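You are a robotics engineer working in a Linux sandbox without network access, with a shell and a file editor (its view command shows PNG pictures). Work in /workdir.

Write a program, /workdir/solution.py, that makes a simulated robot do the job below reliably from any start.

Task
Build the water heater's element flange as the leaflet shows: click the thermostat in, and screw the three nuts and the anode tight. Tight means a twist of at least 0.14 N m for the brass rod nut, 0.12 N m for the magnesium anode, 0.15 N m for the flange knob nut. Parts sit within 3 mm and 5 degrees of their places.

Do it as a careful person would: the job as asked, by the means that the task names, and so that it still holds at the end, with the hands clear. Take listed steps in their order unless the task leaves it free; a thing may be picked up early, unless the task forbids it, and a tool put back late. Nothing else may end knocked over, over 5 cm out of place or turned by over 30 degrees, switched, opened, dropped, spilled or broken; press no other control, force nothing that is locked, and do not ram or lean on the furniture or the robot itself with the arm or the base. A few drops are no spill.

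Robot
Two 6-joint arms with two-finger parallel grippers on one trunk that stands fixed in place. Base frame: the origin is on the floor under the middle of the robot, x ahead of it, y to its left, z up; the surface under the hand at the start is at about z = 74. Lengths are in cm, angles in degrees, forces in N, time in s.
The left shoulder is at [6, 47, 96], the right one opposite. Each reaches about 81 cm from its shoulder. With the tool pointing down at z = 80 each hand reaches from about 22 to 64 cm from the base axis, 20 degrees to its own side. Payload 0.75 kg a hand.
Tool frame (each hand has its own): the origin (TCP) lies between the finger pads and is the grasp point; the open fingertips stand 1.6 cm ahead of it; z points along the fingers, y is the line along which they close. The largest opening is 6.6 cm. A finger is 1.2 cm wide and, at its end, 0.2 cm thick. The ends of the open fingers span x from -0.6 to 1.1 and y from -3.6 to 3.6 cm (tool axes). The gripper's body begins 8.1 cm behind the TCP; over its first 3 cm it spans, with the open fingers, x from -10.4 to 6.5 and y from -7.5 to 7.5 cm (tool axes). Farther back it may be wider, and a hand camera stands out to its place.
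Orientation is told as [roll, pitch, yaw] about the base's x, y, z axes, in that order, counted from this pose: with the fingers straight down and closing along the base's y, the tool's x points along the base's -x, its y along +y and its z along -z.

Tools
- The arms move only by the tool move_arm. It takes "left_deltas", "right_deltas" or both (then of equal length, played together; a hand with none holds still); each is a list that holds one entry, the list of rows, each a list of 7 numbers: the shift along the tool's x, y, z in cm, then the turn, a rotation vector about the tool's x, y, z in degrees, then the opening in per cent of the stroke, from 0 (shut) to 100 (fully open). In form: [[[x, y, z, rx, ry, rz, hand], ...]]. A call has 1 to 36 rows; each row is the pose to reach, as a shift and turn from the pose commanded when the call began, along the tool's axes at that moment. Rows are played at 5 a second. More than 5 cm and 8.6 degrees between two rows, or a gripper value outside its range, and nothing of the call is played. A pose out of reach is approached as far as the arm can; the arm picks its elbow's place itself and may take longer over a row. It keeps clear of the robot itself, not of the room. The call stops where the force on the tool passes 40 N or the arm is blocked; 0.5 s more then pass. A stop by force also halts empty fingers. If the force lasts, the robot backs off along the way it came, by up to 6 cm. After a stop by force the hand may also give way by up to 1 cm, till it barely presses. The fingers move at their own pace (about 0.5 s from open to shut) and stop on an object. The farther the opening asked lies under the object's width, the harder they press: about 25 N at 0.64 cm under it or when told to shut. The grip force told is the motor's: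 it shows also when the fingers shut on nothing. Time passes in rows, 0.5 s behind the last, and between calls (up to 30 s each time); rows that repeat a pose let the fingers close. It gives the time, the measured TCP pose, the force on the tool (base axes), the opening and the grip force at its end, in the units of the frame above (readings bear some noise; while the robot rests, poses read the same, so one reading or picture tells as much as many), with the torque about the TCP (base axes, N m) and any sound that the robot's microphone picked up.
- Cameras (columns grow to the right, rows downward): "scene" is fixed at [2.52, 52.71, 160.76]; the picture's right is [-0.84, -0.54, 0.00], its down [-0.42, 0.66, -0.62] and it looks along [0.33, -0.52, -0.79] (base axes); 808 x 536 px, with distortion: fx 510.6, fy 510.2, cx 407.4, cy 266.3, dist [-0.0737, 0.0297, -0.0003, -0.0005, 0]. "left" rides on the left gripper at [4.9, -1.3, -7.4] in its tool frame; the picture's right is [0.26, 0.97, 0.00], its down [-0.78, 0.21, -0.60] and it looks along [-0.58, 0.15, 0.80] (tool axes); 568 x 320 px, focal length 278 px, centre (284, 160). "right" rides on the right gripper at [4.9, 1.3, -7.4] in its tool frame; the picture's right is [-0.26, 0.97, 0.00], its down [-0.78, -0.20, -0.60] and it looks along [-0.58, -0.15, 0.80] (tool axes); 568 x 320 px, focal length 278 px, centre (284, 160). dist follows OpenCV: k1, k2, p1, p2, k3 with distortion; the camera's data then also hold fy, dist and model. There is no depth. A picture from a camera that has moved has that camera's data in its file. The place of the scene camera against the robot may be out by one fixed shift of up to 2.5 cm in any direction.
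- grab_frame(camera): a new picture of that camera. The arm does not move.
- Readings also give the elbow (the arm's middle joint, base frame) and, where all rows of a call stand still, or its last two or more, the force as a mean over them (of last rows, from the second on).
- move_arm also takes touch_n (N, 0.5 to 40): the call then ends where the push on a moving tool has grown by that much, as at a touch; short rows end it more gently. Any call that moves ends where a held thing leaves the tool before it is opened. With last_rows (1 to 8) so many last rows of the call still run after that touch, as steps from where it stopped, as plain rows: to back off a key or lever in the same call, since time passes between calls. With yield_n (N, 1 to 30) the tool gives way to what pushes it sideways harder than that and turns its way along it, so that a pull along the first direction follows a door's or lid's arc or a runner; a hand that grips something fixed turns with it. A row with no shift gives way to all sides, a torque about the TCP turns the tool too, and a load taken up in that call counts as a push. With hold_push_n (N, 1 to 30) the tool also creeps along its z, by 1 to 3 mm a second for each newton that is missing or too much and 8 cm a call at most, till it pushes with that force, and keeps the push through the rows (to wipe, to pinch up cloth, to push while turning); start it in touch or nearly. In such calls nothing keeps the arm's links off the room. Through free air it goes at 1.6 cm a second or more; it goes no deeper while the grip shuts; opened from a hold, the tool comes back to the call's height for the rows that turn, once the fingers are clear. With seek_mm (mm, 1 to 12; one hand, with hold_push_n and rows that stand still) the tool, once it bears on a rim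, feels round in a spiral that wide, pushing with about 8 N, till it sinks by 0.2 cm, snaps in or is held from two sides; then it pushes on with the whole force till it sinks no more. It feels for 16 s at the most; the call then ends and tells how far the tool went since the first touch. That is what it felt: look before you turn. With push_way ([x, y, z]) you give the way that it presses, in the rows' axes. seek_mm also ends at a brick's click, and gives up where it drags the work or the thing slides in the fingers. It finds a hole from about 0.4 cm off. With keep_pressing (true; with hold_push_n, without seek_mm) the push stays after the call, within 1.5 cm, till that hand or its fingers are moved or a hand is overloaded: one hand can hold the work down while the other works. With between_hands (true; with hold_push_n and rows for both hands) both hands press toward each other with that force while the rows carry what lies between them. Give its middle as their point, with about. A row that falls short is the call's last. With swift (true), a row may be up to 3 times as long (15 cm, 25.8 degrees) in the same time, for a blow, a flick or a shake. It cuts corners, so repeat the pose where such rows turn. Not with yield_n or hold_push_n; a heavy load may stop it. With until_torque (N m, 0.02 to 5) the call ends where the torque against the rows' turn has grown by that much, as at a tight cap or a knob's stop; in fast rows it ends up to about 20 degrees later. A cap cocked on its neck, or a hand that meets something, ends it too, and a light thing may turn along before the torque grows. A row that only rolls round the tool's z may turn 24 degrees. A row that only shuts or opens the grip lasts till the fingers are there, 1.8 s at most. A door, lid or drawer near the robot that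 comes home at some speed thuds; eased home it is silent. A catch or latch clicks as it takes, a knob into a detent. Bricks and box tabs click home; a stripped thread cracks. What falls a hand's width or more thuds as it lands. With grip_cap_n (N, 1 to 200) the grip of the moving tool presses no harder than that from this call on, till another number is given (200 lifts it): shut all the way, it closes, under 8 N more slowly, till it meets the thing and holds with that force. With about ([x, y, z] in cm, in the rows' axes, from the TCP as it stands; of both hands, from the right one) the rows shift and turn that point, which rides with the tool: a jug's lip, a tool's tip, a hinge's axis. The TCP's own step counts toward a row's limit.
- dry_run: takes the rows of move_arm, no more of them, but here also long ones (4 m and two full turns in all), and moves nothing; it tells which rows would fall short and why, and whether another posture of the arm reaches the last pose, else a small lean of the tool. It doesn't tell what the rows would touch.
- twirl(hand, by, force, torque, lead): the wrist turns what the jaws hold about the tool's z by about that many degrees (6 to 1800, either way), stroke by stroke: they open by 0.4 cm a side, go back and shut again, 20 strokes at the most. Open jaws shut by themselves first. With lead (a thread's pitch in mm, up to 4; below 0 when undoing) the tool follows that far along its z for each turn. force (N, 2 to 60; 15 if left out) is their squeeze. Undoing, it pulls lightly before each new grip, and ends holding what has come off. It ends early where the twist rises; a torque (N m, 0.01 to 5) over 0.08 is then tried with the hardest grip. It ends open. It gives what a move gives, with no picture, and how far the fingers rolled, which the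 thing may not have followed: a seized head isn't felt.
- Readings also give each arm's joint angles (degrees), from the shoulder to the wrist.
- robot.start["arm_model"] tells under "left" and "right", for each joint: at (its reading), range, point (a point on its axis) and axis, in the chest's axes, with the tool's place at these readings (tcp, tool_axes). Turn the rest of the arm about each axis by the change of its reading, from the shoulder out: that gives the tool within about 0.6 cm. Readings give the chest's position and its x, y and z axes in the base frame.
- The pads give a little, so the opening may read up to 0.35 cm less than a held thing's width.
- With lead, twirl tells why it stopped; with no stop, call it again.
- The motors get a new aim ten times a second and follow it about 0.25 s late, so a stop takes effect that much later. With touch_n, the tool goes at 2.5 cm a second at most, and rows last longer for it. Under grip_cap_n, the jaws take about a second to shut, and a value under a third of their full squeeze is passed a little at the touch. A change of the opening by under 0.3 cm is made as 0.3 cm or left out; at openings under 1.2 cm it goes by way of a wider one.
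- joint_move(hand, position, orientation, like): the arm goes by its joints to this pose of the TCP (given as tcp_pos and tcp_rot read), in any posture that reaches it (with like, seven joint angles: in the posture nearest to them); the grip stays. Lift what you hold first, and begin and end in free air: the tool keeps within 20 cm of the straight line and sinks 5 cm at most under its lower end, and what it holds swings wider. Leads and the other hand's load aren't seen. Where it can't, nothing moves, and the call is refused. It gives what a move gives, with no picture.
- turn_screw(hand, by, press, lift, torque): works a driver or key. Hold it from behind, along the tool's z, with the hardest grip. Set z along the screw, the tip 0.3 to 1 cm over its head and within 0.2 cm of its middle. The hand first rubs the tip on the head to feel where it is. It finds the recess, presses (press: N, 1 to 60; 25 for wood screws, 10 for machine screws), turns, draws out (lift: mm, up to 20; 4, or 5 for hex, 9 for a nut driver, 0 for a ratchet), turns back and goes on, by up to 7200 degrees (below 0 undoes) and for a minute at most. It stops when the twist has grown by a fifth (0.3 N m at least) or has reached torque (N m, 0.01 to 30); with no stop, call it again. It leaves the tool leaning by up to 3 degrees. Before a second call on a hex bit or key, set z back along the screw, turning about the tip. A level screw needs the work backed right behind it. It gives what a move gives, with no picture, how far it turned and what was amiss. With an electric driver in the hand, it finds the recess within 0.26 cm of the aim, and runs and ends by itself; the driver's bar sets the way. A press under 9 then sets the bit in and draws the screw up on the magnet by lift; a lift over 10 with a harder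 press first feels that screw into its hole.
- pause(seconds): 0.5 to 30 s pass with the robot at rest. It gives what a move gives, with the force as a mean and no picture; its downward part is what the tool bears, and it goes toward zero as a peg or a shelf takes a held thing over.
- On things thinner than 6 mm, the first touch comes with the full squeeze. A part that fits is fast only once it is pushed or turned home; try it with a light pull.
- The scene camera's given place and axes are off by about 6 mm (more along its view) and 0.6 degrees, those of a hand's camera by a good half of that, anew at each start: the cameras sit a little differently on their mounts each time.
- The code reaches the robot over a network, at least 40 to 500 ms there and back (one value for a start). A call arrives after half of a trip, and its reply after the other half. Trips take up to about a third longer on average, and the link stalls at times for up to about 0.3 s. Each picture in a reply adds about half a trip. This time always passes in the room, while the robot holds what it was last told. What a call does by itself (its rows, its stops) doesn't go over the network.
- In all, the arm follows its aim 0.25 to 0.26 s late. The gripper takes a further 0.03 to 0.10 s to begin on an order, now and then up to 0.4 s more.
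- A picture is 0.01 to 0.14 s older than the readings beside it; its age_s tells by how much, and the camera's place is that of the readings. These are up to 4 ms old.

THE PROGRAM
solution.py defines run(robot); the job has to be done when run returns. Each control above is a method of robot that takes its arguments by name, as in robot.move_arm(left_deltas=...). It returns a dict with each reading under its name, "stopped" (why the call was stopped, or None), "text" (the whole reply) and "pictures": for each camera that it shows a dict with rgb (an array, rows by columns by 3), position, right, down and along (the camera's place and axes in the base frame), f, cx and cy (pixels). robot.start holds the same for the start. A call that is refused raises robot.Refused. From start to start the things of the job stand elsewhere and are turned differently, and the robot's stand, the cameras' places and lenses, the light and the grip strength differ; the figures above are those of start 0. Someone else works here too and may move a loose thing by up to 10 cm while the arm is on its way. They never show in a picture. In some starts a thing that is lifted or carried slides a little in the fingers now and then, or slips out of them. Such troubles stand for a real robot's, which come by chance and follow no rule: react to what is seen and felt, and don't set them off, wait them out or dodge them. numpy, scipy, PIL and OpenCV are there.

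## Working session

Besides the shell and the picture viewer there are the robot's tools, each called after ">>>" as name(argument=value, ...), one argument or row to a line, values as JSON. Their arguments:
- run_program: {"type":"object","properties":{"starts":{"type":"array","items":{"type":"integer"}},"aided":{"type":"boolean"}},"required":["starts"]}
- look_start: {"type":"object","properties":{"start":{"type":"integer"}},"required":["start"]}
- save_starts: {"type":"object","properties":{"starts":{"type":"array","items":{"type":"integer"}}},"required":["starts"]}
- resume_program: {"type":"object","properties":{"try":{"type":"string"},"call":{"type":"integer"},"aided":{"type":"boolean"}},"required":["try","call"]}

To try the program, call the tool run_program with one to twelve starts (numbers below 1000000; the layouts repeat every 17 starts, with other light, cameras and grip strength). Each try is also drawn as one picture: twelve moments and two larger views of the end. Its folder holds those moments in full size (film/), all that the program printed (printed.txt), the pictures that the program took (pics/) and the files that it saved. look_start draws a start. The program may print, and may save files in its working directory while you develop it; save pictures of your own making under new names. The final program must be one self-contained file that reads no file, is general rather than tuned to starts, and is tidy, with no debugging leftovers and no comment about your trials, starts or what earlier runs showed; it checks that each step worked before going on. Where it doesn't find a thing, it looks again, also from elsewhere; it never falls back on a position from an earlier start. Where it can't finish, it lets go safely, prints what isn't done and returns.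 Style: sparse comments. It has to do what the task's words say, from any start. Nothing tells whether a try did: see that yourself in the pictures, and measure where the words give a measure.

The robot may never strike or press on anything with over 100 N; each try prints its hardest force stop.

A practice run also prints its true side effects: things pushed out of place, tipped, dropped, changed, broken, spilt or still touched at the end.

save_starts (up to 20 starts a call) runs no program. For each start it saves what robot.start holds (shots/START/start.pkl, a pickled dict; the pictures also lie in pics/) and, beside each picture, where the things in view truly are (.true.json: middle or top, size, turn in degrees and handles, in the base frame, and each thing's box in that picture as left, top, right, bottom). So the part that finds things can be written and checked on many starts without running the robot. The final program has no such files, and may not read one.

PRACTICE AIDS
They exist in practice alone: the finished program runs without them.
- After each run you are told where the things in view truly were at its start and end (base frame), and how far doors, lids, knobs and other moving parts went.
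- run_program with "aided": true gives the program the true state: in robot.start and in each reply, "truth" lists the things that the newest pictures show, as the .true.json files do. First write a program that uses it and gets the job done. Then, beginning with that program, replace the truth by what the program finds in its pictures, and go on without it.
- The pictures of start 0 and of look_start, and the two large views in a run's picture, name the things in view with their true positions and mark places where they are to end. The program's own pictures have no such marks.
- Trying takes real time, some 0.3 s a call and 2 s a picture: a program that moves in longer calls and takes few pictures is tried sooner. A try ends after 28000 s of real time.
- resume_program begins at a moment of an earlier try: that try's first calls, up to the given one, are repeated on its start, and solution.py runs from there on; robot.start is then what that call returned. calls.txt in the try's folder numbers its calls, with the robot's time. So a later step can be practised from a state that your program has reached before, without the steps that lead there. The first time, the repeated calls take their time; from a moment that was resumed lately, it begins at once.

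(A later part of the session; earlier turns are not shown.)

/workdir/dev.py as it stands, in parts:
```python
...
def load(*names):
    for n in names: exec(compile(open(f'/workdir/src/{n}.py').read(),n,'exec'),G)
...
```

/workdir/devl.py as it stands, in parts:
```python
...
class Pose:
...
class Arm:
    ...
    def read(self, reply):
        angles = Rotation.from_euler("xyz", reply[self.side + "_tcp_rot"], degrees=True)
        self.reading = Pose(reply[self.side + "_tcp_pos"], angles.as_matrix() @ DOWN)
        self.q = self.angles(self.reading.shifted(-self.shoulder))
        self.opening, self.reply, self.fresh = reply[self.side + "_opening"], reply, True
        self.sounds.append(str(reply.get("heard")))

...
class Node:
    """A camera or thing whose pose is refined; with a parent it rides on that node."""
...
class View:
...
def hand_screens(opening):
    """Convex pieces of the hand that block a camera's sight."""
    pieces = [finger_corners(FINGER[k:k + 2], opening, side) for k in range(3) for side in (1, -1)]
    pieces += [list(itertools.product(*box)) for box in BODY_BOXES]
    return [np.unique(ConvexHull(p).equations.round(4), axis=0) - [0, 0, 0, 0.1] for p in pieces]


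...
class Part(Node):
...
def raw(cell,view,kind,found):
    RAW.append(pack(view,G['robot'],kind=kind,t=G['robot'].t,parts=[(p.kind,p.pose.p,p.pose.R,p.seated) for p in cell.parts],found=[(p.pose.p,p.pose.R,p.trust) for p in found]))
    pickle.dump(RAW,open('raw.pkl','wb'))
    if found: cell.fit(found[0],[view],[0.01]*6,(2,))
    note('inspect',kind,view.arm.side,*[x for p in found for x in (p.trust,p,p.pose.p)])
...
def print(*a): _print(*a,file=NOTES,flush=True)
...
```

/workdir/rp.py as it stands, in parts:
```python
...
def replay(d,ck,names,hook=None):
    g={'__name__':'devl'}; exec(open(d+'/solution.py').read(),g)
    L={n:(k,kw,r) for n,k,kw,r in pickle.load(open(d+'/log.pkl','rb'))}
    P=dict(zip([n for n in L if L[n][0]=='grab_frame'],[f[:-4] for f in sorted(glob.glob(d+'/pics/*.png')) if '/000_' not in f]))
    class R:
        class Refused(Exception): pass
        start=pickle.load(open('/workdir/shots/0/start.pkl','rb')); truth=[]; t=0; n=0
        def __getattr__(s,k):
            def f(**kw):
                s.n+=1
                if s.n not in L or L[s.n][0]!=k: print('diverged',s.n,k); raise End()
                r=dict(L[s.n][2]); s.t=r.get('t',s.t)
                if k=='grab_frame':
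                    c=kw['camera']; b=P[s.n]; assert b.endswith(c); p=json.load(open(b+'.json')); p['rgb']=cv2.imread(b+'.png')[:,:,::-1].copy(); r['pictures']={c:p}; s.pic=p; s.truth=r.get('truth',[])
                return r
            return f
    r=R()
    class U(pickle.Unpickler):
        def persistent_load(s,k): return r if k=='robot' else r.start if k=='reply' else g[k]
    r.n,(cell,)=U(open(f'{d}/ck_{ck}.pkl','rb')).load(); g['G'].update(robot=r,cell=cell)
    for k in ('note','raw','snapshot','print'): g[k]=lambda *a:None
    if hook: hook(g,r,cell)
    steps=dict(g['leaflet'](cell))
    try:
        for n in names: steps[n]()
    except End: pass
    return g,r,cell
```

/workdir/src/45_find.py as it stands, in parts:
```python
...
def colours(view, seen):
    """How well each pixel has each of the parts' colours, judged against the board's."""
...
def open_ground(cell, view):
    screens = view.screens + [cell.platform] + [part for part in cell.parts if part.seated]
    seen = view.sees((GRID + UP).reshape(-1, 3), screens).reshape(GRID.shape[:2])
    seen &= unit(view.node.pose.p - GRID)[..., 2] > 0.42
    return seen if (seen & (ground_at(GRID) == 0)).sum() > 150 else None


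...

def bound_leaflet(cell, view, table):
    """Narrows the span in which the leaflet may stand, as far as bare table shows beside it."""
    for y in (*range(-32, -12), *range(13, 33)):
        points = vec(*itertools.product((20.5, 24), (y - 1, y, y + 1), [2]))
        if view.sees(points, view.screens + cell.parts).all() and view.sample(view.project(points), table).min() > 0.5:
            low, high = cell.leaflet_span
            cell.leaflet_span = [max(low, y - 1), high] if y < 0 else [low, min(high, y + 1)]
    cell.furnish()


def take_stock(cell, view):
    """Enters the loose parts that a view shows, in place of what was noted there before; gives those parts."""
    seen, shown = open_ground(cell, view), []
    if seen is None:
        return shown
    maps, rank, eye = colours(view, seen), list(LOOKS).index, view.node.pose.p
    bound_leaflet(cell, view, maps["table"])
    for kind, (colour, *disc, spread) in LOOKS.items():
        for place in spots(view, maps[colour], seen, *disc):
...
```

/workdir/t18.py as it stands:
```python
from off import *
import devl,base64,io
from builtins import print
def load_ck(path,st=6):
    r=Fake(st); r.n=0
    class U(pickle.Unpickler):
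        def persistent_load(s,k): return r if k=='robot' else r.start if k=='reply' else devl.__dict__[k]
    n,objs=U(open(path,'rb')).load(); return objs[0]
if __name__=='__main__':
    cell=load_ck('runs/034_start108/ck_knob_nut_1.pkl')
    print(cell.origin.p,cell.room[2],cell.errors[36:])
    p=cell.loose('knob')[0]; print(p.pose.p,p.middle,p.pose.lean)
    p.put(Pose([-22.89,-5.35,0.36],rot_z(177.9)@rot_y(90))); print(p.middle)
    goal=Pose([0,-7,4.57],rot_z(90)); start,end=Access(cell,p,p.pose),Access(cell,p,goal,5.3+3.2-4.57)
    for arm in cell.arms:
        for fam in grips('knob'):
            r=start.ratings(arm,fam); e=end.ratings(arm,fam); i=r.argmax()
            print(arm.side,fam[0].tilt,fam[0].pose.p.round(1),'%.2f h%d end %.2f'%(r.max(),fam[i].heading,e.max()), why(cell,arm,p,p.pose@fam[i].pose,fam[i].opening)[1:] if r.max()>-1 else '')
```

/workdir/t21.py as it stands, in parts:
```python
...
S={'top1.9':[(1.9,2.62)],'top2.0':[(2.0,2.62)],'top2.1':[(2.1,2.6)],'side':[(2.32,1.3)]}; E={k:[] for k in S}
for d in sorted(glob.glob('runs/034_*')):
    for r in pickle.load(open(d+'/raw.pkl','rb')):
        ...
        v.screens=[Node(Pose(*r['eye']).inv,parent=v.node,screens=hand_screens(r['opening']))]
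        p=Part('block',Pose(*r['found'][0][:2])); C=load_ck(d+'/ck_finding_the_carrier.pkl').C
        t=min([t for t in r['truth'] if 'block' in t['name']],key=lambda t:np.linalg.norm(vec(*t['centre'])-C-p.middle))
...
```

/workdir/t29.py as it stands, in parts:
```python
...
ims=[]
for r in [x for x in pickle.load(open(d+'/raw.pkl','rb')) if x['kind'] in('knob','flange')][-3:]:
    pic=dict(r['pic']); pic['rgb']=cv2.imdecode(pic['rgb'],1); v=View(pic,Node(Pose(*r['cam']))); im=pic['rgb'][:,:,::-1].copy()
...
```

View /workdir/tmp/m.png

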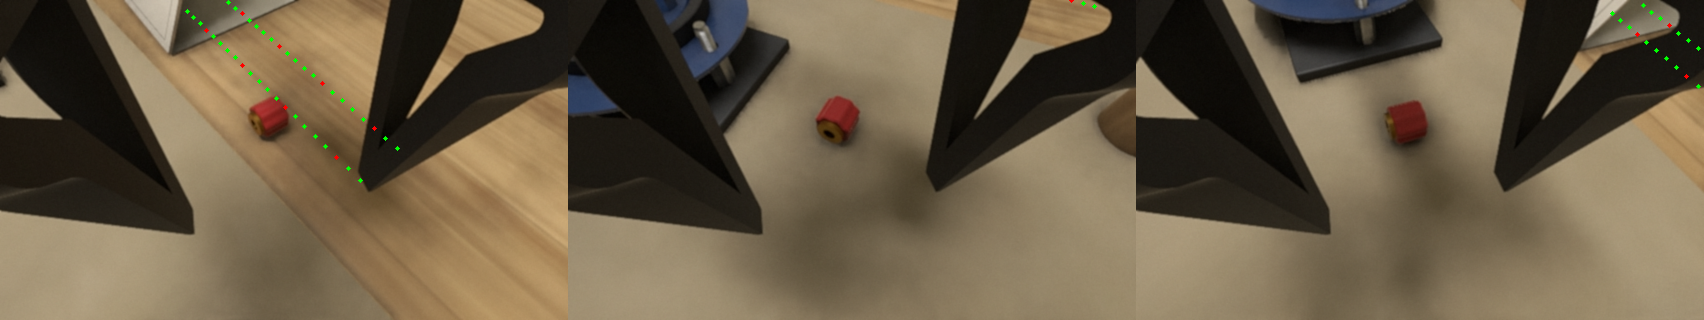

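```bash
cd /workdir; cat > t30.py <<'E'
from t18 import *
import glob,inspect as I
src=open('src/45_find.py').read(); src=src[src.index('def bound_leaflet'):src.index('def take_stock')]
F={}
for z in (2,0.5):
    g=dict(devl.__dict__); exec(src.replace('[2]))','[%s]))'%z),g); F[z]=g['bound_leaflet']
for d in sorted(glob.glob('runs/034_*'))[int(sys.argv[1])::2]:
    cell=load_ck(d+'/ck_finding_the_carrier.pkl'); S={z:[-32,32] for z in F}; true=None
    for n,k,kw,r in pickle.load(open(d+'/log.pkl','rb')):
        for t in r.get('truth') or []:
            if 'leaflet' in t['name']: true=t
    for r in pickle.load(open(d+'/raw.pkl','rb')):
        pic=dict(r['pic']); pic['rgb']=cv2.imdecode(pic['rgb'],1); v=View(pic,Node(Pose(*r['cam'])))
        v.screens=[Node(Pose(*r['eye']).inv,parent=v.node,screens=hand_screens(r['opening']))]
        cell.parts=[Part(k,Pose(p,R)) for k,p,R,s in r['parts']]; seen=open_ground(cell,v)
        if seen is None: continue
        m=colours(v,seen)['table']
        for z in F: cell.leaflet_span=S[z]; F[z](cell,v,m); S[z]=cell.leaflet_span
    y=true['centre'][1]-cell.C[1]; print(d[-3:],S,'true %.1f %.1f'%(y-true['size'][0]/2,y+true['size'][0]/2),true['size'],'x %.1f'%(true['centre'][0]-cell.C[0]),true['yaw'])
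E
(python t30.py 0 & python t30.py 1; wait)
```

```text
103 {2: [-17, 32], 0.5: [-17, 32]} true -14.7 27.3 [42.0, 19.3, 26.5] x 30.2 -96.0
107 {2: [-32, 32], 0.5: [-31, 32]} true -29.0 13.0 [42.0, 19.3, 26.5] x 30.8 -94.0
109 {2: [-29, 32], 0.5: [-29, 20]} true -25.6 16.4 [42.0, 19.3, 26.5] x 30.7 -86.0
112 {2: [-17, 32], 0.5: [-16, 32]} true -13.4 28.6 [42.0, 19.3, 26.5] x 29.2 -88.0
114 {2: [-26, 32], 0.5: [-25, 29]} true -21.9 20.1 [42.0, 19.3, 26.5] x 31.9 -87.0
118 {2: [-19, 32], 0.5: [-19, 29]} true -16.7 25.3 [42.0, 19.3, 26.5] x 31.5 -95.0
102 {2: [-26, 32], 0.5: [-26, 23]} true -23.5 18.5 [42.0, 19.3, 26.5] x 30.8 -101.0
105 {2: [-20, 32], 0.5: [-20, 28]} true -17.5 24.5 [42.0, 19.3, 26.5] x 29.5 -95.0
108 {2: [-28, 32], 0.5: [-28, 32]} true -25.5 16.5 [42.0, 19.3, 26.5] x 27.4 -92.0
110 {2: [-18, 32], 0.5: [-17, 32]} true -14.0 28.0 [42.0, 19.3, 26.5] x 27.9 -94.0
113 {2: [-14, 17], 0.5: [-14, 14]} true -20.0 22.0 [42.0, 19.3, 26.5] x 30.1 -100.0
116 {2: [-20, 32], 0.5: [-19, 32]} true -16.1 25.9 [42.0, 19.3, 26.5] x 31.0 -94.0
```

```bash
cd /workdir && wc -l src/* && cat build.sh && cat src/45_find.py
```

```text
    93 src/00_head.py
   229 src/10_arm.py
   280 src/20_fit.py
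    72 src/25_hand.py
   123 src/30_parts.py
   235 src/40_cell.py
   293 src/45_find.py
   149 src/50_grasp.py
   598 src/60_steps.py
  2072 total
#!/bin/bash
# [CK=runs/.../ck_x.pkl] build.sh [extra files]: concatenates src/*.py (and the extras) to solution.py
cd /workdir; cat src/*.py "$@" > solution.py
if [ $# -gt 0 ]; then if [ -n "$CK" ]; then echo "STATE='$(base64 -w0 $CK)'" >> solution.py; else echo "STATE=None" >> solution.py; fi; fi
python -m py_compile solution.py && wc -l solution.py


# ---------------------------------------------------------------- finding the parts

# For each kind: its colour, the height and radii of the disc or ring in which that shows, its least contrast,
# and how far from that spot the part may be.
LOOKS = {"flange": ("blue", 0.3, 0, 8.1, 0.45, 1.5), "thermostat": ("red", 1.5, 0, 1.2, 0.3, 0.9),
         "gasket": ("dark", 0.8, 4.7, 5.6, 0.4, 1.0), "block": ("light", 2.5, 0.5, 2.0, 0.85, 0.9),
         "knob": ("red", 1.3, 0, 1.25, 0.33, 0.8), "nut": ("brass", 0.8, 0, 1.2, 0.33, 0.8),
         "anode": ("wood", 1.6, 0, 2.2, 0.3, 2.5)}
HOLDERS = {"anode": "cup", "thermostat": "tray"}
MESH = 0.4
GRID = np.stack(np.meshgrid(np.arange(-32, 28, MESH), np.arange(-60, 60, MESH), [0.0]), -1)[:, :, 0]
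# Views for the right hand, mirrored for the left: the point to look at, heading, tilt and distance.
CARRIER_VIEWS = (((0, 0, 3), 45, 0, 40), ((0, 0, 8), 90, 5, 36), ((-6, 0, 0), 130, -10, 38), ((0, 0, 8), 60, 15, 30),
                 ((0, 0, 5), 5, 20, 30), ((0, 0, 8), 25, 40, 24), ((0, 0, 3), 20, 20, 21))
LOOKOUTS = (((-15, -22, 0), 100, -15, 40), ((0, -26, 0), 20, -12, 40), ((-18, -5, 0), 80, -20, 36), ((10, -12, 0), 45, -5, 36),
            ((-10, -42, 0), 30, -25, 38), ((12, -38, 0), 10, -15, 36))


def ramp(values, zero, one):
    return np.clip((values - zero) / (one - zero), 0, 1)


def ground_at(points):
    return np.where((np.abs(points[..., :2] - BOARD[:2]) < BOARD[2:4]).all(-1), 0.0, TABLE)


def colours(view, seen):
    """How well each pixel has each of the parts' colours, judged against the board's."""
    logs = np.log(cv2.GaussianBlur(view.rgb.astype(np.float32), (0, 0), 0.6) + 8)
    board = view.sample(view.project(GRID), logs)[seen & (ground_at(GRID) == 0)]
    r, light, b = np.moveaxis(logs - np.median(board, 0), -1, 0)
    red, blue = r - light, b - light
    return {"red": ramp(red, 0.28, 0.45) * ramp(blue, -0.45, -0.3), "brass": ramp(blue, -0.3, -0.45) * ramp(red, 0.55, 0.4),
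            "blue": ramp(blue - red, 0.35, 0.5), "dark": ramp(light, -0.45, -0.7) * ramp(red, 0.3, 0.15),
            "wood": ramp(red - blue, 0.1, 0.22) * ramp(light, -0.05, -0.3) * ramp(red - blue, 0.75, 0.55),
            "table": ramp(red - blue, 0.1, 0.22), "light": np.clip(light, -0.3, 0.6) * 3 + np.clip(blue - red, -0.3, 0.2) * 2}


def contrast(view, colour, level, seen, inside, around):
    """For each place on the grid, how much more of the colour there is inside a stencil than around it."""
    plan = view.sample(view.project(GRID + (ground_at(GRID) + level)[..., None] * UP), colour) * seen
    means, covers = [], []
    for stencil in (inside, around):
        weights = (stencil / stencil.sum()).astype(np.float32)
        covers.append(cv2.filter2D(seen.astype(np.float32), -1, weights))
        means.append(cv2.filter2D(plan, -1, weights) / np.maximum(covers[-1], 0.3))
    return (means[0] - means[1]) * (np.minimum(*covers) > 0.5)


def stencil_grid(reach):
    steps = np.arange(-int(reach / MESH), int(reach / MESH) + 1) * MESH
    return np.meshgrid(steps, steps)


def spots(view, colour, seen, level, r0, r1, least):
    """Places where a disc or ring of the colour stands out, the plainest first."""
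    r = np.hypot(*stencil_grid(r1 + 1.7))
    score = contrast(view, colour, level, seen, (r >= r0) & (r <= r1), (r < r0 - 0.5) | (np.abs(r - r1 - 1.1) < 0.6))
    score = cv2.GaussianBlur(score.astype(np.float32), (0, 0), 0.5)
    peaks = (score > least) & (score == cv2.dilate(score, np.ones((int(2 * r1 / MESH) | 1,) * 2)))
    return GRID[peaks][np.argsort(-score[peaks])][:10]


def resting(part, place, R):
    """The pose in which the part rests on the board or the table with its middle over a place."""
    pose = Pose(place - R @ [0, 0, part.height / 2], R)
    skin = pose(part.skin)
    return pose.shifted((ground_at(skin) - skin[:, 2]).max() * UP)


def attitudes(part, place):
    """Poses in which the part may be found: upright, leaning off the board's edge, or fallen over."""
    yaws = {"flange": range(0, 360, 15), "thermostat": part.pose.yaw + np.arange(-75, 91, 15)}.get(part.kind, [0])
    turns, beyond = [rot_z(yaw) for yaw in yaws], np.abs(place[:2] - BOARD[:2]) - BOARD[2:4]
    if part.kind in ("block", "gasket") and abs(beyond.max()) < part.radius:
        outward = np.sign(place - [*BOARD[:2], 0]) * np.eye(3)[beyond.argmax()]
        turns += [turn(np.cross(UP, outward) * lean) for lean in vec(0.6, 1, 1.4) * np.degrees(-0.8 * TABLE / part.radius)]
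    if part.kind in ("block", "knob", "nut"):
        turns += [rot_z(yaw) @ rot_y(90) for yaw in range(0, 180 if part.kind == "block" else 360, 15)]
        turns += [rot_y(180)] * (part.kind != "block")
    return [resting(part, place, R) for R in turns]


def locate(cell, part, views, poses, spread):
    """Puts the part at the best of these poses, each shifted by up to spread; gives the share of its edges found."""
    view, things, eye, starts, ends = views[0], cell.with_riders(part), views[0].node.pose.p, [], []
    for pose in poses:
        part.put(pose)
        edges, middle = Edges(view, things, cell.besides(things), 5.0), part.middle
        distance = np.linalg.norm(middle - eye)
        shift, _, score = edges.best_shift(max(3, spread * view.focal[0] / distance))
        ray = view.ray(view.project(middle) + shift)
        distance = (middle - eye)[2] / ray[2] if ray[2] < -0.45 else distance
        starts.append((score + 0.1 * (pose.lean < 2), pose.shifted(eye + distance * ray - middle)))
    for _, pose in sorted(starts, key=lambda start: -start[0])[:6]:
        part.put(pose)
        sigma = [0.3, 0.3, 0.25, 4, 4, 1] if 2 < pose.lean < 60 else [0.3, 0.3, 0.12, 0.5, 0.5, 7]
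        hits, share = cell.fit(part, views, sigma, (5, 3, 2, 2))
        ends.append((share * hits / (hits + 4), part.pose))
    share, pose = max(ends, key=lambda end: end[0] + 0.04 * (end[1].lean < 2))
    part.put(pose)
    return share


def read_grooves(cell, block, views):
    """Sets a block's yaw by the eight dark notches in its top; tells whether they showed."""
    angles, wave = np.radians(np.arange(0, 360, 3.75)), 0
    ring = block.pose(np.c_[1.95 * np.cos(angles), 1.95 * np.sin(angles), 0 * angles + BLOCK_HEIGHT])
    for view in views:
        seen = view.sees(ring, cell.parts + view.screens)
        if seen.sum() > 24:
            light = np.log(view.sample(view.project(ring[seen]))[:, 1] + 8)
            wave += (light.mean() - light) @ np.exp(8j * angles[seen])
    note("grooves", abs(wave), np.angle(wave, deg=True) / 8)
    if abs(wave) > 3:
        block.put(block.pose @ Pose(R=rot_z(np.angle(wave, deg=True) / 8)), block.parent)
    return abs(wave) > 3


def open_ground(cell, view):
    screens = view.screens + [cell.platform] + [part for part in cell.parts if part.seated]
    seen = view.sees((GRID + UP).reshape(-1, 3), screens).reshape(GRID.shape[:2])
    seen &= unit(view.node.pose.p - GRID)[..., 2] > 0.42
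    return seen if (seen & (ground_at(GRID) == 0)).sum() > 150 else None


def in_view(cell, view, part, border=4):
    screens = view.screens + [cell.platform] + cell.besides(cell.with_riders(part))
    return view.sees(part.pose(part.skin), screens, border).mean()


def bound_leaflet(cell, view, table):
    """Narrows the span in which the leaflet may stand, as far as bare table shows beside it."""
    for y in (*range(-32, -12), *range(13, 33)):
        points = vec(*itertools.product((20.5, 24), (y - 1, y, y + 1), [2]))
        if view.sees(points, view.screens + cell.parts).all() and view.sample(view.project(points), table).min() > 0.5:
            low, high = cell.leaflet_span
            cell.leaflet_span = [max(low, y - 1), high] if y < 0 else [low, min(high, y + 1)]
    cell.furnish()


def take_stock(cell, view):
    """Enters the loose parts that a view shows, in place of what was noted there before; gives those parts."""
    seen, shown = open_ground(cell, view), []
    if seen is None:
        return shown
    maps, rank, eye = colours(view, seen), list(LOOKS).index, view.node.pose.p
    bound_leaflet(cell, view, maps["table"])
    for kind, (colour, *disc, spread) in LOOKS.items():
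        for place in spots(view, maps[colour], seen, *disc):
            part, before = Part(kind, Pose(place)), cell.parts
            twins = [other for other in cell.loose(kind) if np.linalg.norm((other.middle - place)[:2]) < part.radius + spread]
            rivals = twins + [other for other in before if other.kind not in HOLDERS.values() and part.clashes(other)]
            if any(other in shown or other not in cell.loose() or rank(other.kind) < rank(kind) for other in rivals):
                continue
            cell.parts = cell.besides([thing for other in rivals for thing in cell.with_riders(other)]) + [part]
            if kind in HOLDERS and not any(other.kind == HOLDERS[kind] for other in cell.parts):
                cell.parts.append(Part(HOLDERS[kind], Pose(), part))
            part.put(twins[0].pose if twins else part.pose)
            part.trust = locate(cell, part, [view], attitudes(part, place) + [twin.pose for twin in twins], spread)
            part.distance, whole = np.linalg.norm(part.middle - eye), in_view(cell, view, part)
            if part.trust < {"anode": 0.62, "flange": 0.55, "thermostat": 0.53}.get(kind, 0.47) or whole < (0.35 if twins else 0.6):
                cell.parts = before
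            elif twins and np.linalg.norm(twins[0].middle - part.middle) < 1.5 and (whole < 0.6 or twins[0].distance < part.distance - 8):
                cell.parts = before
                shown.append(twins[0])
            else:
                shown.append(part)
    for part in cell.loose():
        pose, near = part.pose, np.linalg.norm(part.middle - eye) < min(45, eye[2] / 0.45)
        if part not in shown and near and in_view(cell, view, part, 25) > 0.9:
            if locate(cell, part, [view], [pose], 1.5) < 0.35:
                cell.parts = cell.besides(cell.with_riders(part))
            part.put(pose)
    return shown


def find_carrier(cell, view):
    """The carrier's pose as a view shows it, or None."""
    cell.parts, best = [], (0, None)
    seen, (x, y) = open_ground(cell, view), stencil_grid(13)
    if seen is not None:
        maps, r = colours(view, seen), np.hypot(x - ROD[0], y - ROD[1])
        pedestal = np.clip(contrast(view, maps["light"], PEDESTAL_TOP, seen, r < 2.2, np.abs(r - 4) < 0.6), 0, 1)
        for yaw in range(-20, 21, 5):
            u, v, _ = np.moveaxis(np.stack([x, y, 0 * x], -1) @ rot_z(yaw), -1, 0)
            beyond = np.maximum(np.abs(u) - 6, np.abs(v) - 9)
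            score = pedestal * contrast(view, maps["dark"], 0.6, seen, (beyond < 0) & (r > 3), np.abs(beyond - 1.2) < 0.8)
            if score.max() > best[0]:
                best = (score.max(), Pose(GRID.reshape(-1, 3)[score.argmax()], rot_z(yaw)))
    carrier = Part("carrier", Pose())
    found = best[0] > 0.2 and locate(cell, carrier, [view], [best[1]], 1.0) > 0.45
    cell.parts = [cell.carrier]
    return Pose(carrier.pose.p * [1, 1, 0], rot_z(carrier.pose.yaw)) if found else None


def tour(cell, views):
    """Takes each hand's camera to those of the views that it can reach."""
    for arm in cell.arms:
        for point, heading, tilt, distance in views:
            q = arm.solve(cell.view_pose(arm, vec(1, arm.sign, 1) * point, arm.sign * heading, tilt, distance))
            if arm.slack(q) > 3 and cell.gaps(arm, [q]).min() > 2:
                cell.travel(arm, q, grip=FULL_OPENING)
                yield cell.snap(arm)
        cell.travel(arm, REST)


def overview(cell):
    for arm in cell.arms:
        cell.travel(arm, REST)
    picture = cell.robot.grab_frame(camera="scene")["pictures"]["scene"]
    view = View(picture, Node(cell.origin.inv @ camera_pose(picture)))
    view.screens = [cell.hand_node(arm) for arm in cell.arms]
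    return view


def check_camera(cell, arm):
    """Fits the hand's camera to the fingers, against one background after another."""
    pictures = [cell.robot.start["pictures"][arm.side]]
    for swing in (0, 15, -15, 30, 7):
        cell.travel(arm, REST + [swing, 0, 0, 0, 0, 0], grip=FULL_OPENING)
        pictures.append(cell.robot.grab_frame(camera=arm.side)["pictures"][arm.side])
        if fit_mount(arm, pictures[-2:]):
            return
    shift = 18 * cell.arms.index(arm) + np.arange(12, 15)
    cell.doubt[shift, shift] = vec(0.3, 0.3, 0.6) ** 2


def survey(cell):
    """Finds the carrier, sets the arms' models right on it and notes where the parts are."""
    for arm in cell.arms:
        arm.glide(arm.tool.shifted(UP * max(0.1, 30 - arm.tool.p[2])))
        check_camera(cell, arm)
    cell.calibrate(cell.errors)
    for view in itertools.chain([overview(cell)], tour(cell, [((x, -4, 0), 45, -10, 46) for x in (0, -8)])):
        pose = find_carrier(cell, view)
        if pose:
            break
    else:
        raise Trouble("the carrier was not found")
    view.node.local = pose.inv @ view.node.pose
    cell.set_origin(cell.origin @ pose)
    if not view.arm:
        take_stock(cell, view)
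    locks = []
    for view in tour(cell, CARRIER_VIEWS):
        if cell.learn_from(view, 12 if view.arm in locks else 60):
            locks.append(view.arm)
            take_stock(cell, view)
    if min(map(locks.count, cell.arms)) < 2:
        raise Trouble("the hand cameras do not make out the carrier")


def search(cell, kind):
    """Looks for a part from above, then from one lookout after another."""
    take_stock(cell, overview(cell))
    views = tour(cell, LOOKOUTS)
    while not cell.loose(kind):
        view = next(views, None)
        if view is None:
            raise Trouble(f"no {kind} was found")
        cell.learn_from(view)
        take_stock(cell, view)


def inspect(cell, kind, goal):
    """Looks closely at the loose part of a kind that lies best, and again from aside if it does not plainly stand."""
    poses, missed = [], []
    for aside in (0, 45, -45, 0, 25, -25, 0):
        if not cell.loose(kind):
            search(cell, kind)
        part = min(cell.loose(kind), key=lambda p: np.linalg.norm(p.middle - goal.p) + 40 * cell.mishaps_near(p))
        arm, place = cell.arms[int(part.middle[1] < 0)], part.middle
        heading, distance = bearing(place - arm.stand.p) + aside, 16 + 1.6 * max(part.radius, part.height / 2)
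        cell.travel(arm, cell.find_view(arm, part, part.pose, place, heading, -8, distance), grip=FULL_OPENING)
        part.distance = np.inf
        view = cell.look(arm)
        found = [p for p in take_stock(cell, view) if p.kind == kind and np.linalg.norm(p.middle - place) < 3]
        raw(cell, view, kind, found)
        if not found:
            if part in missed:
                cell.parts = cell.besides(cell.with_riders(part))
            missed.append(part)
            continue
        if kind == "block":
            read_grooves(cell, found[0], [view])
        pose, axis = found[0].pose, 0 if kind == "flange" else 2
        if kind != "flange" and pose.lean < 3 or any(pose.R[:, axis] @ other.R[:, axis] > 0.98 for other in poses):
            return found[0]
        poses.append(pose)
    raise Trouble(f"no {kind} was made out")
```

```bash
cd /workdir && cat t30.py && cat ed.py && cat x_tools.py && cat x_full.py
```

```text
from t18 import *
import glob,inspect as I
src=open('src/45_find.py').read(); src=src[src.index('def bound_leaflet'):src.index('def take_stock')]
F={}
for z in (2,0.5):
    g=dict(devl.__dict__); exec(src.replace('[2]))','[%s]))'%z),g); F[z]=g['bound_leaflet']
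for d in sorted(glob.glob('runs/034_*'))[int(sys.argv[1])::2]:
    cell=load_ck(d+'/ck_finding_the_carrier.pkl'); S={z:[-32,32] for z in F}; true=None
    for n,k,kw,r in pickle.load(open(d+'/log.pkl','rb')):
        for t in r.get('truth') or []:
            if 'leaflet' in t['name']: true=t
    for r in pickle.load(open(d+'/raw.pkl','rb')):
        pic=dict(r['pic']); pic['rgb']=cv2.imdecode(pic['rgb'],1); v=View(pic,Node(Pose(*r['cam'])))
        v.screens=[Node(Pose(*r['eye']).inv,parent=v.node,screens=hand_screens(r['opening']))]
        cell.parts=[Part(k,Pose(p,R)) for k,p,R,s in r['parts']]; seen=open_ground(cell,v)
        if seen is None: continue
        m=colours(v,seen)['table']
        for z in F: cell.leaflet_span=S[z]; F[z](cell,v,m); S[z]=cell.leaflet_span
    y=true['centre'][1]-cell.C[1]; print(d[-3:],S,'true %.1f %.1f'%(y-true['size'][0]/2,y+true['size'][0]/2),true['size'],'x %.1f'%(true['centre'][0]-cell.C[0]),true['yaw'])
def sub(f,a,b,n=1):
    s=open(f).read(); assert s.count(a)>=1,(f,a); open(f,'w').write(s.replace(a,b) if n==0 else s.replace(a,b,n))
def between(f,a,b,new):
    s=open(f).read(); i=s.index(a); j=s.index(b,i) if b else len(s); open(f,'w').write(s[:i]+new+s[j:])
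H,A,FIT,HAND,P,C,FIND,G,F=['/workdir/src/'+n+'.py' for n in '00_head 10_arm 20_fit 25_hand 30_parts 40_cell 45_find 50_grasp 60_steps'.split()]


import pickle,time
np.set_printoptions(precision=2,suppress=True,linewidth=220)
KIND={'ceramic element block':'block','sheathed flange':'flange','flange gasket':'gasket','stem thermostat':'thermostat','brass rod nut':'nut','flange knob nut':'knob','magnesium anode':'anode','element carrier':'carrier'}
LIMIT=3200
class Spy:
    # records truth and pictures
    def __init__(s,robot): s.r=robot; s.start=robot.start; s.Refused=robot.Refused; s.truth=robot.start.get('truth',[]); s.n=0; s.t=0; s.last=None; s.log=[]
    def __getattr__(s,k):
        f=getattr(s.r,k)
        def g(**kw):
            if s.t>LIMIT: raise TimeoutError('sim limit')
            r=f(**kw); s.n+=1; s.last=r; s.t=r.get('t',s.t)
            s.log.append((s.n,k,kw,{a:b for a,b in r.items() if a not in ('pictures',)}))
            if r.get('heard'): print('%4d #%d HEARD'%(s.t,s.n),r['heard'])
            if k=='grab_frame': s.pic=r['pictures'][kw['camera']]; s.truth=r.get('truth',[])
            return r
        return g
def all_truth(robot):
    T=[]
    for t in robot.start['truth']+robot.grab_frame(camera='scene')['truth']:
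        if not any(t['name']==u['name'] and np.linalg.norm(np.array(t['centre'])-u['centre'])<1 for u in T): T.append(t)
    return T
def truth_parts(cell,T):
    b=[t for t in T if 'board' in t['name']][0]; C=vec(b['centre'][0]+3,b['centre'][1],74.9); cell.C=C; cell.set_origin(Pose(C))
    for t in T:
        k=KIND.get(t['name'])
        if k and k!='carrier':
            p=Part(k,Pose()); p.put(Pose(vec(*t['centre'])-C-[0,0,p.height/2],rot_z(t['yaw']+90))); cell.parts.append(p)
            if k in ('thermostat','anode'): cell.parts.append(Part('tray' if k=='thermostat' else 'cup',Pose(p.pose.p*[1,1,0])))
def pack(view,robot,**k):
    pic=dict(robot.pic); pic['rgb']=cv2.imencode('.png',pic['rgb'])[1]
    return dict(side=view.arm.side,q=view.q,opening=view.opening,pic=pic,cam=(view.node.pose.p,view.node.pose.R),truth=robot.truth,other=(view.screens[1].pose.p,view.screens[1].pose.R),eye=(view.arm.eye.p,view.arm.eye.R),**k)
RAW=[]
def raw(cell,view,kind,found):
    RAW.append(pack(view,G['robot'],kind=kind,t=G['robot'].t,parts=[(p.kind,p.pose.p,p.pose.R,p.seated) for p in cell.parts],found=[(p.pose.p,p.pose.R,p.trust) for p in found]))
    pickle.dump(RAW,open('raw.pkl','wb'))
    if found: cell.fit(found[0],[view],[0.01]*6,(2,))
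    note('inspect',kind,view.arm.side,*[x for p in found for x in (p.trust,p,p.pose.p)])
def snapshot(cell):
    r=G['robot']; im=r.grab_frame(camera='scene')['pictures']['scene']['rgb']; cv2.imwrite('o%03d_trouble.jpg'%len(SHOTS),im[:,:,::-1]); SHOTS.append('trouble')
def tr(robot,cell,part):
    c=[t for t in robot.truth if KIND.get(t['name'])==part.kind]
    for t in robot.truth:
        if 'carrier' in t['name']: cell.C=vec(*t['centre'][:2],74.9)
    if not c: return 'unseen'
    for t in robot.truth:
        if 'carrier' in t['name']: cell.Cyaw=t['yaw']+90
    O=Pose(cell.C,rot_z(getattr(cell,'Cyaw',0))).inv
    t=min(c,key=lambda t:np.linalg.norm(O(t['centre'])-part.middle))
    return 'err %s yaw %.1f/%s lean %.1f/%s'%(part.middle-O(t['centre']),part.pose.yaw,t['yaw']+90,part.pose.lean,t['tilt'])
SHOTS=[]
def keep(cell,tag):
    for e in refine.found:
        im=cv2.resize(e.view.rgb[:,:,::-1],None,fx=2,fy=2,interpolation=cv2.INTER_CUBIC)
        for u,o,s in zip(e.pixels,e.offset,e.strength):
            q=(u+0.5)*2-0.5; cv2.circle(im,(int(q[0]*16),int(q[1]*16)),14,(0,255,0) if abs(o)<1.1 and s>0.3 else (255,0,255),-1,cv2.LINE_AA,4)
        im=np.ascontiguousarray(im[::-1,::-1]); cv2.putText(im,tag,(260,24),0,0.8,(0,255,255),2); cv2.imwrite('o%03d_%s.jpg'%(len(SHOTS),tag),im); SHOTS.append(tag)
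def state(arm): return '%s F%s M%s'%(arm.opening,arm.reply[arm.side+'_ft_force'],arm.reply[arm.side+'_moment'])

import io,base64,traceback
def checkpoint(robot,name,*objs):
    class P(pickle.Pickler):
        def persistent_id(s,o):
            if o is robot: return 'robot'
            if isinstance(o,type) and o.__module__==__name__: return o.__name__
            if isinstance(o,dict) and 'pictures' in o and 'text' in o: return 'reply'
    for o in objs:
        for a in getattr(o,'arms',[]): a.plan=None
    with open('ck_%s.pkl'%name,'wb') as f: P(f).dump((robot.n,objs))
    print('CHECKPOINT',name,'call',robot.n)
def restore(robot):
    class U(pickle.Unpickler):
        def persistent_load(s,k): return robot if k=='robot' else robot.start if k=='reply' else globals()[k]
    robot.n,objs=U(io.BytesIO(base64.b64decode(STATE))).load()
    G.update(robot=robot,cell=objs[0])
    for p in objs[0].parts:
        f=Part(p.kind,Pose()); p.solids,p.screens,p.bulk,p.height,p.radius,p.skin=f.solids,f.screens,f.bulk,f.height,f.radius,f.skin
    return objs
real_run=run
_print=print
def print(*a): _print(*a,file=NOTES,flush=True)
NOTES=open('notes.txt','w') if __name__!='devl' else None
def run(robot):
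    robot=Spy(robot)
    try: main(robot)
    except Exception: print(traceback.format_exc()[-1500:]); _print('CRASH')
    _print('sim',robot.t,'calls',robot.n)
    pickle.dump(robot.log,open('log.pkl','wb'))
def said(arm): return ' | '.join(l for l in arm.reply['text'].split('\n') if l.strip() and 'joints allow' not in l and not l.startswith(('left_','right_','chest','t:')))[:400]
def kind(cell,k): return [p for p in cell.parts if p.kind==k]

def truth_of(robot,cell,part):
    c=[t for t in robot.truth if KIND.get(t['name'])==part.kind]
    if not c: return 'unseen'
    t=min(c,key=lambda t:np.linalg.norm(vec(*t['centre'])-cell.C-part.middle))
    return 'T %s yaw %s tilt %s'%(vec(*t['centre'])-cell.C-[0,0,part.height/2],t['yaw'],t['tilt'])

G={}
def note(tag,*a):
    robot,cell=G['robot'],G['cell']; out=[]
    for v in a:
        if isinstance(v,Part):
            out.append(tr(robot,cell,v)); keep(cell,tag)
        elif isinstance(v,tuple): out.append('(%s)'%' '.join('%.2f'%x for x in v))
        elif isinstance(v,float): out.append('%.2f'%v)
        else: out.append(str(v))
    print('%4d #%d/%d %s'%(robot.t,robot.n,len(SHOTS),tag),*out)

SIG=[[45.9, 28.6], [61.0, 3.4], [55.0, 35.7], [40.2, 6.9], [60.4, 15.9], [35.4, 44.7], [39.1, 31.6], [59.5, 24.1], [36.6, 4.3], [51.8, 36.8], [49.8, 22.2], [31.0, 24.5], [32.6, 35.5], [38.4, 39.8], [29.8, 5.2], [39.7, 0.1], [40.8, 14.4]]
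def layout_no(cell):
    p=(kind(cell,'nut')[0].middle+cell.C)[:2]; return int(np.linalg.norm(np.array(SIG)-p,axis=1).argmin())

SIG=[[45.9, 28.6], [61.0, 3.4], [55.0, 35.7], [40.2, 6.9], [60.4, 15.9], [35.4, 44.7], [39.1, 31.6], [59.5, 24.1], [36.6, 4.3], [51.8, 36.8], [49.8, 22.2], [31.0, 24.5], [32.6, 35.5], [38.4, 39.8], [29.8, 5.2], [39.7, 0.1], [40.8, 14.4]]
def begin(robot):
    cell=Cell(robot); G.update(robot=robot,cell=cell); T=all_truth(robot); cell.C=vec(48,0,74.9); n=-1
    for t in T:
        if 'board' in t['name']: cell.C=vec(t['centre'][0]+3,t['centre'][1],74.9)
        if 'brass' in t['name']: n=int(np.linalg.norm(np.array(SIG)-t['centre'][:2],axis=1).argmin())
    print('layout',n); return cell,n
def perform(cell,names):
    steps=dict(leaflet(cell))
    for name in names or list(steps):
        print('=====',name,G['robot'].t); steps[name]()
        if name.startswith('finding'): print(' '.join('%s%d(%.0f,%.0f)'%(p.kind[0],100*p.trust,*p.middle[:2]) for p in cell.loose()))
        checkpoint(G['robot'],name.replace(' ','_'),cell)
    for arm in cell.arms: cell.travel(arm,REST)

def main(robot):
    cell,n=begin(robot); perform(cell,[])
```

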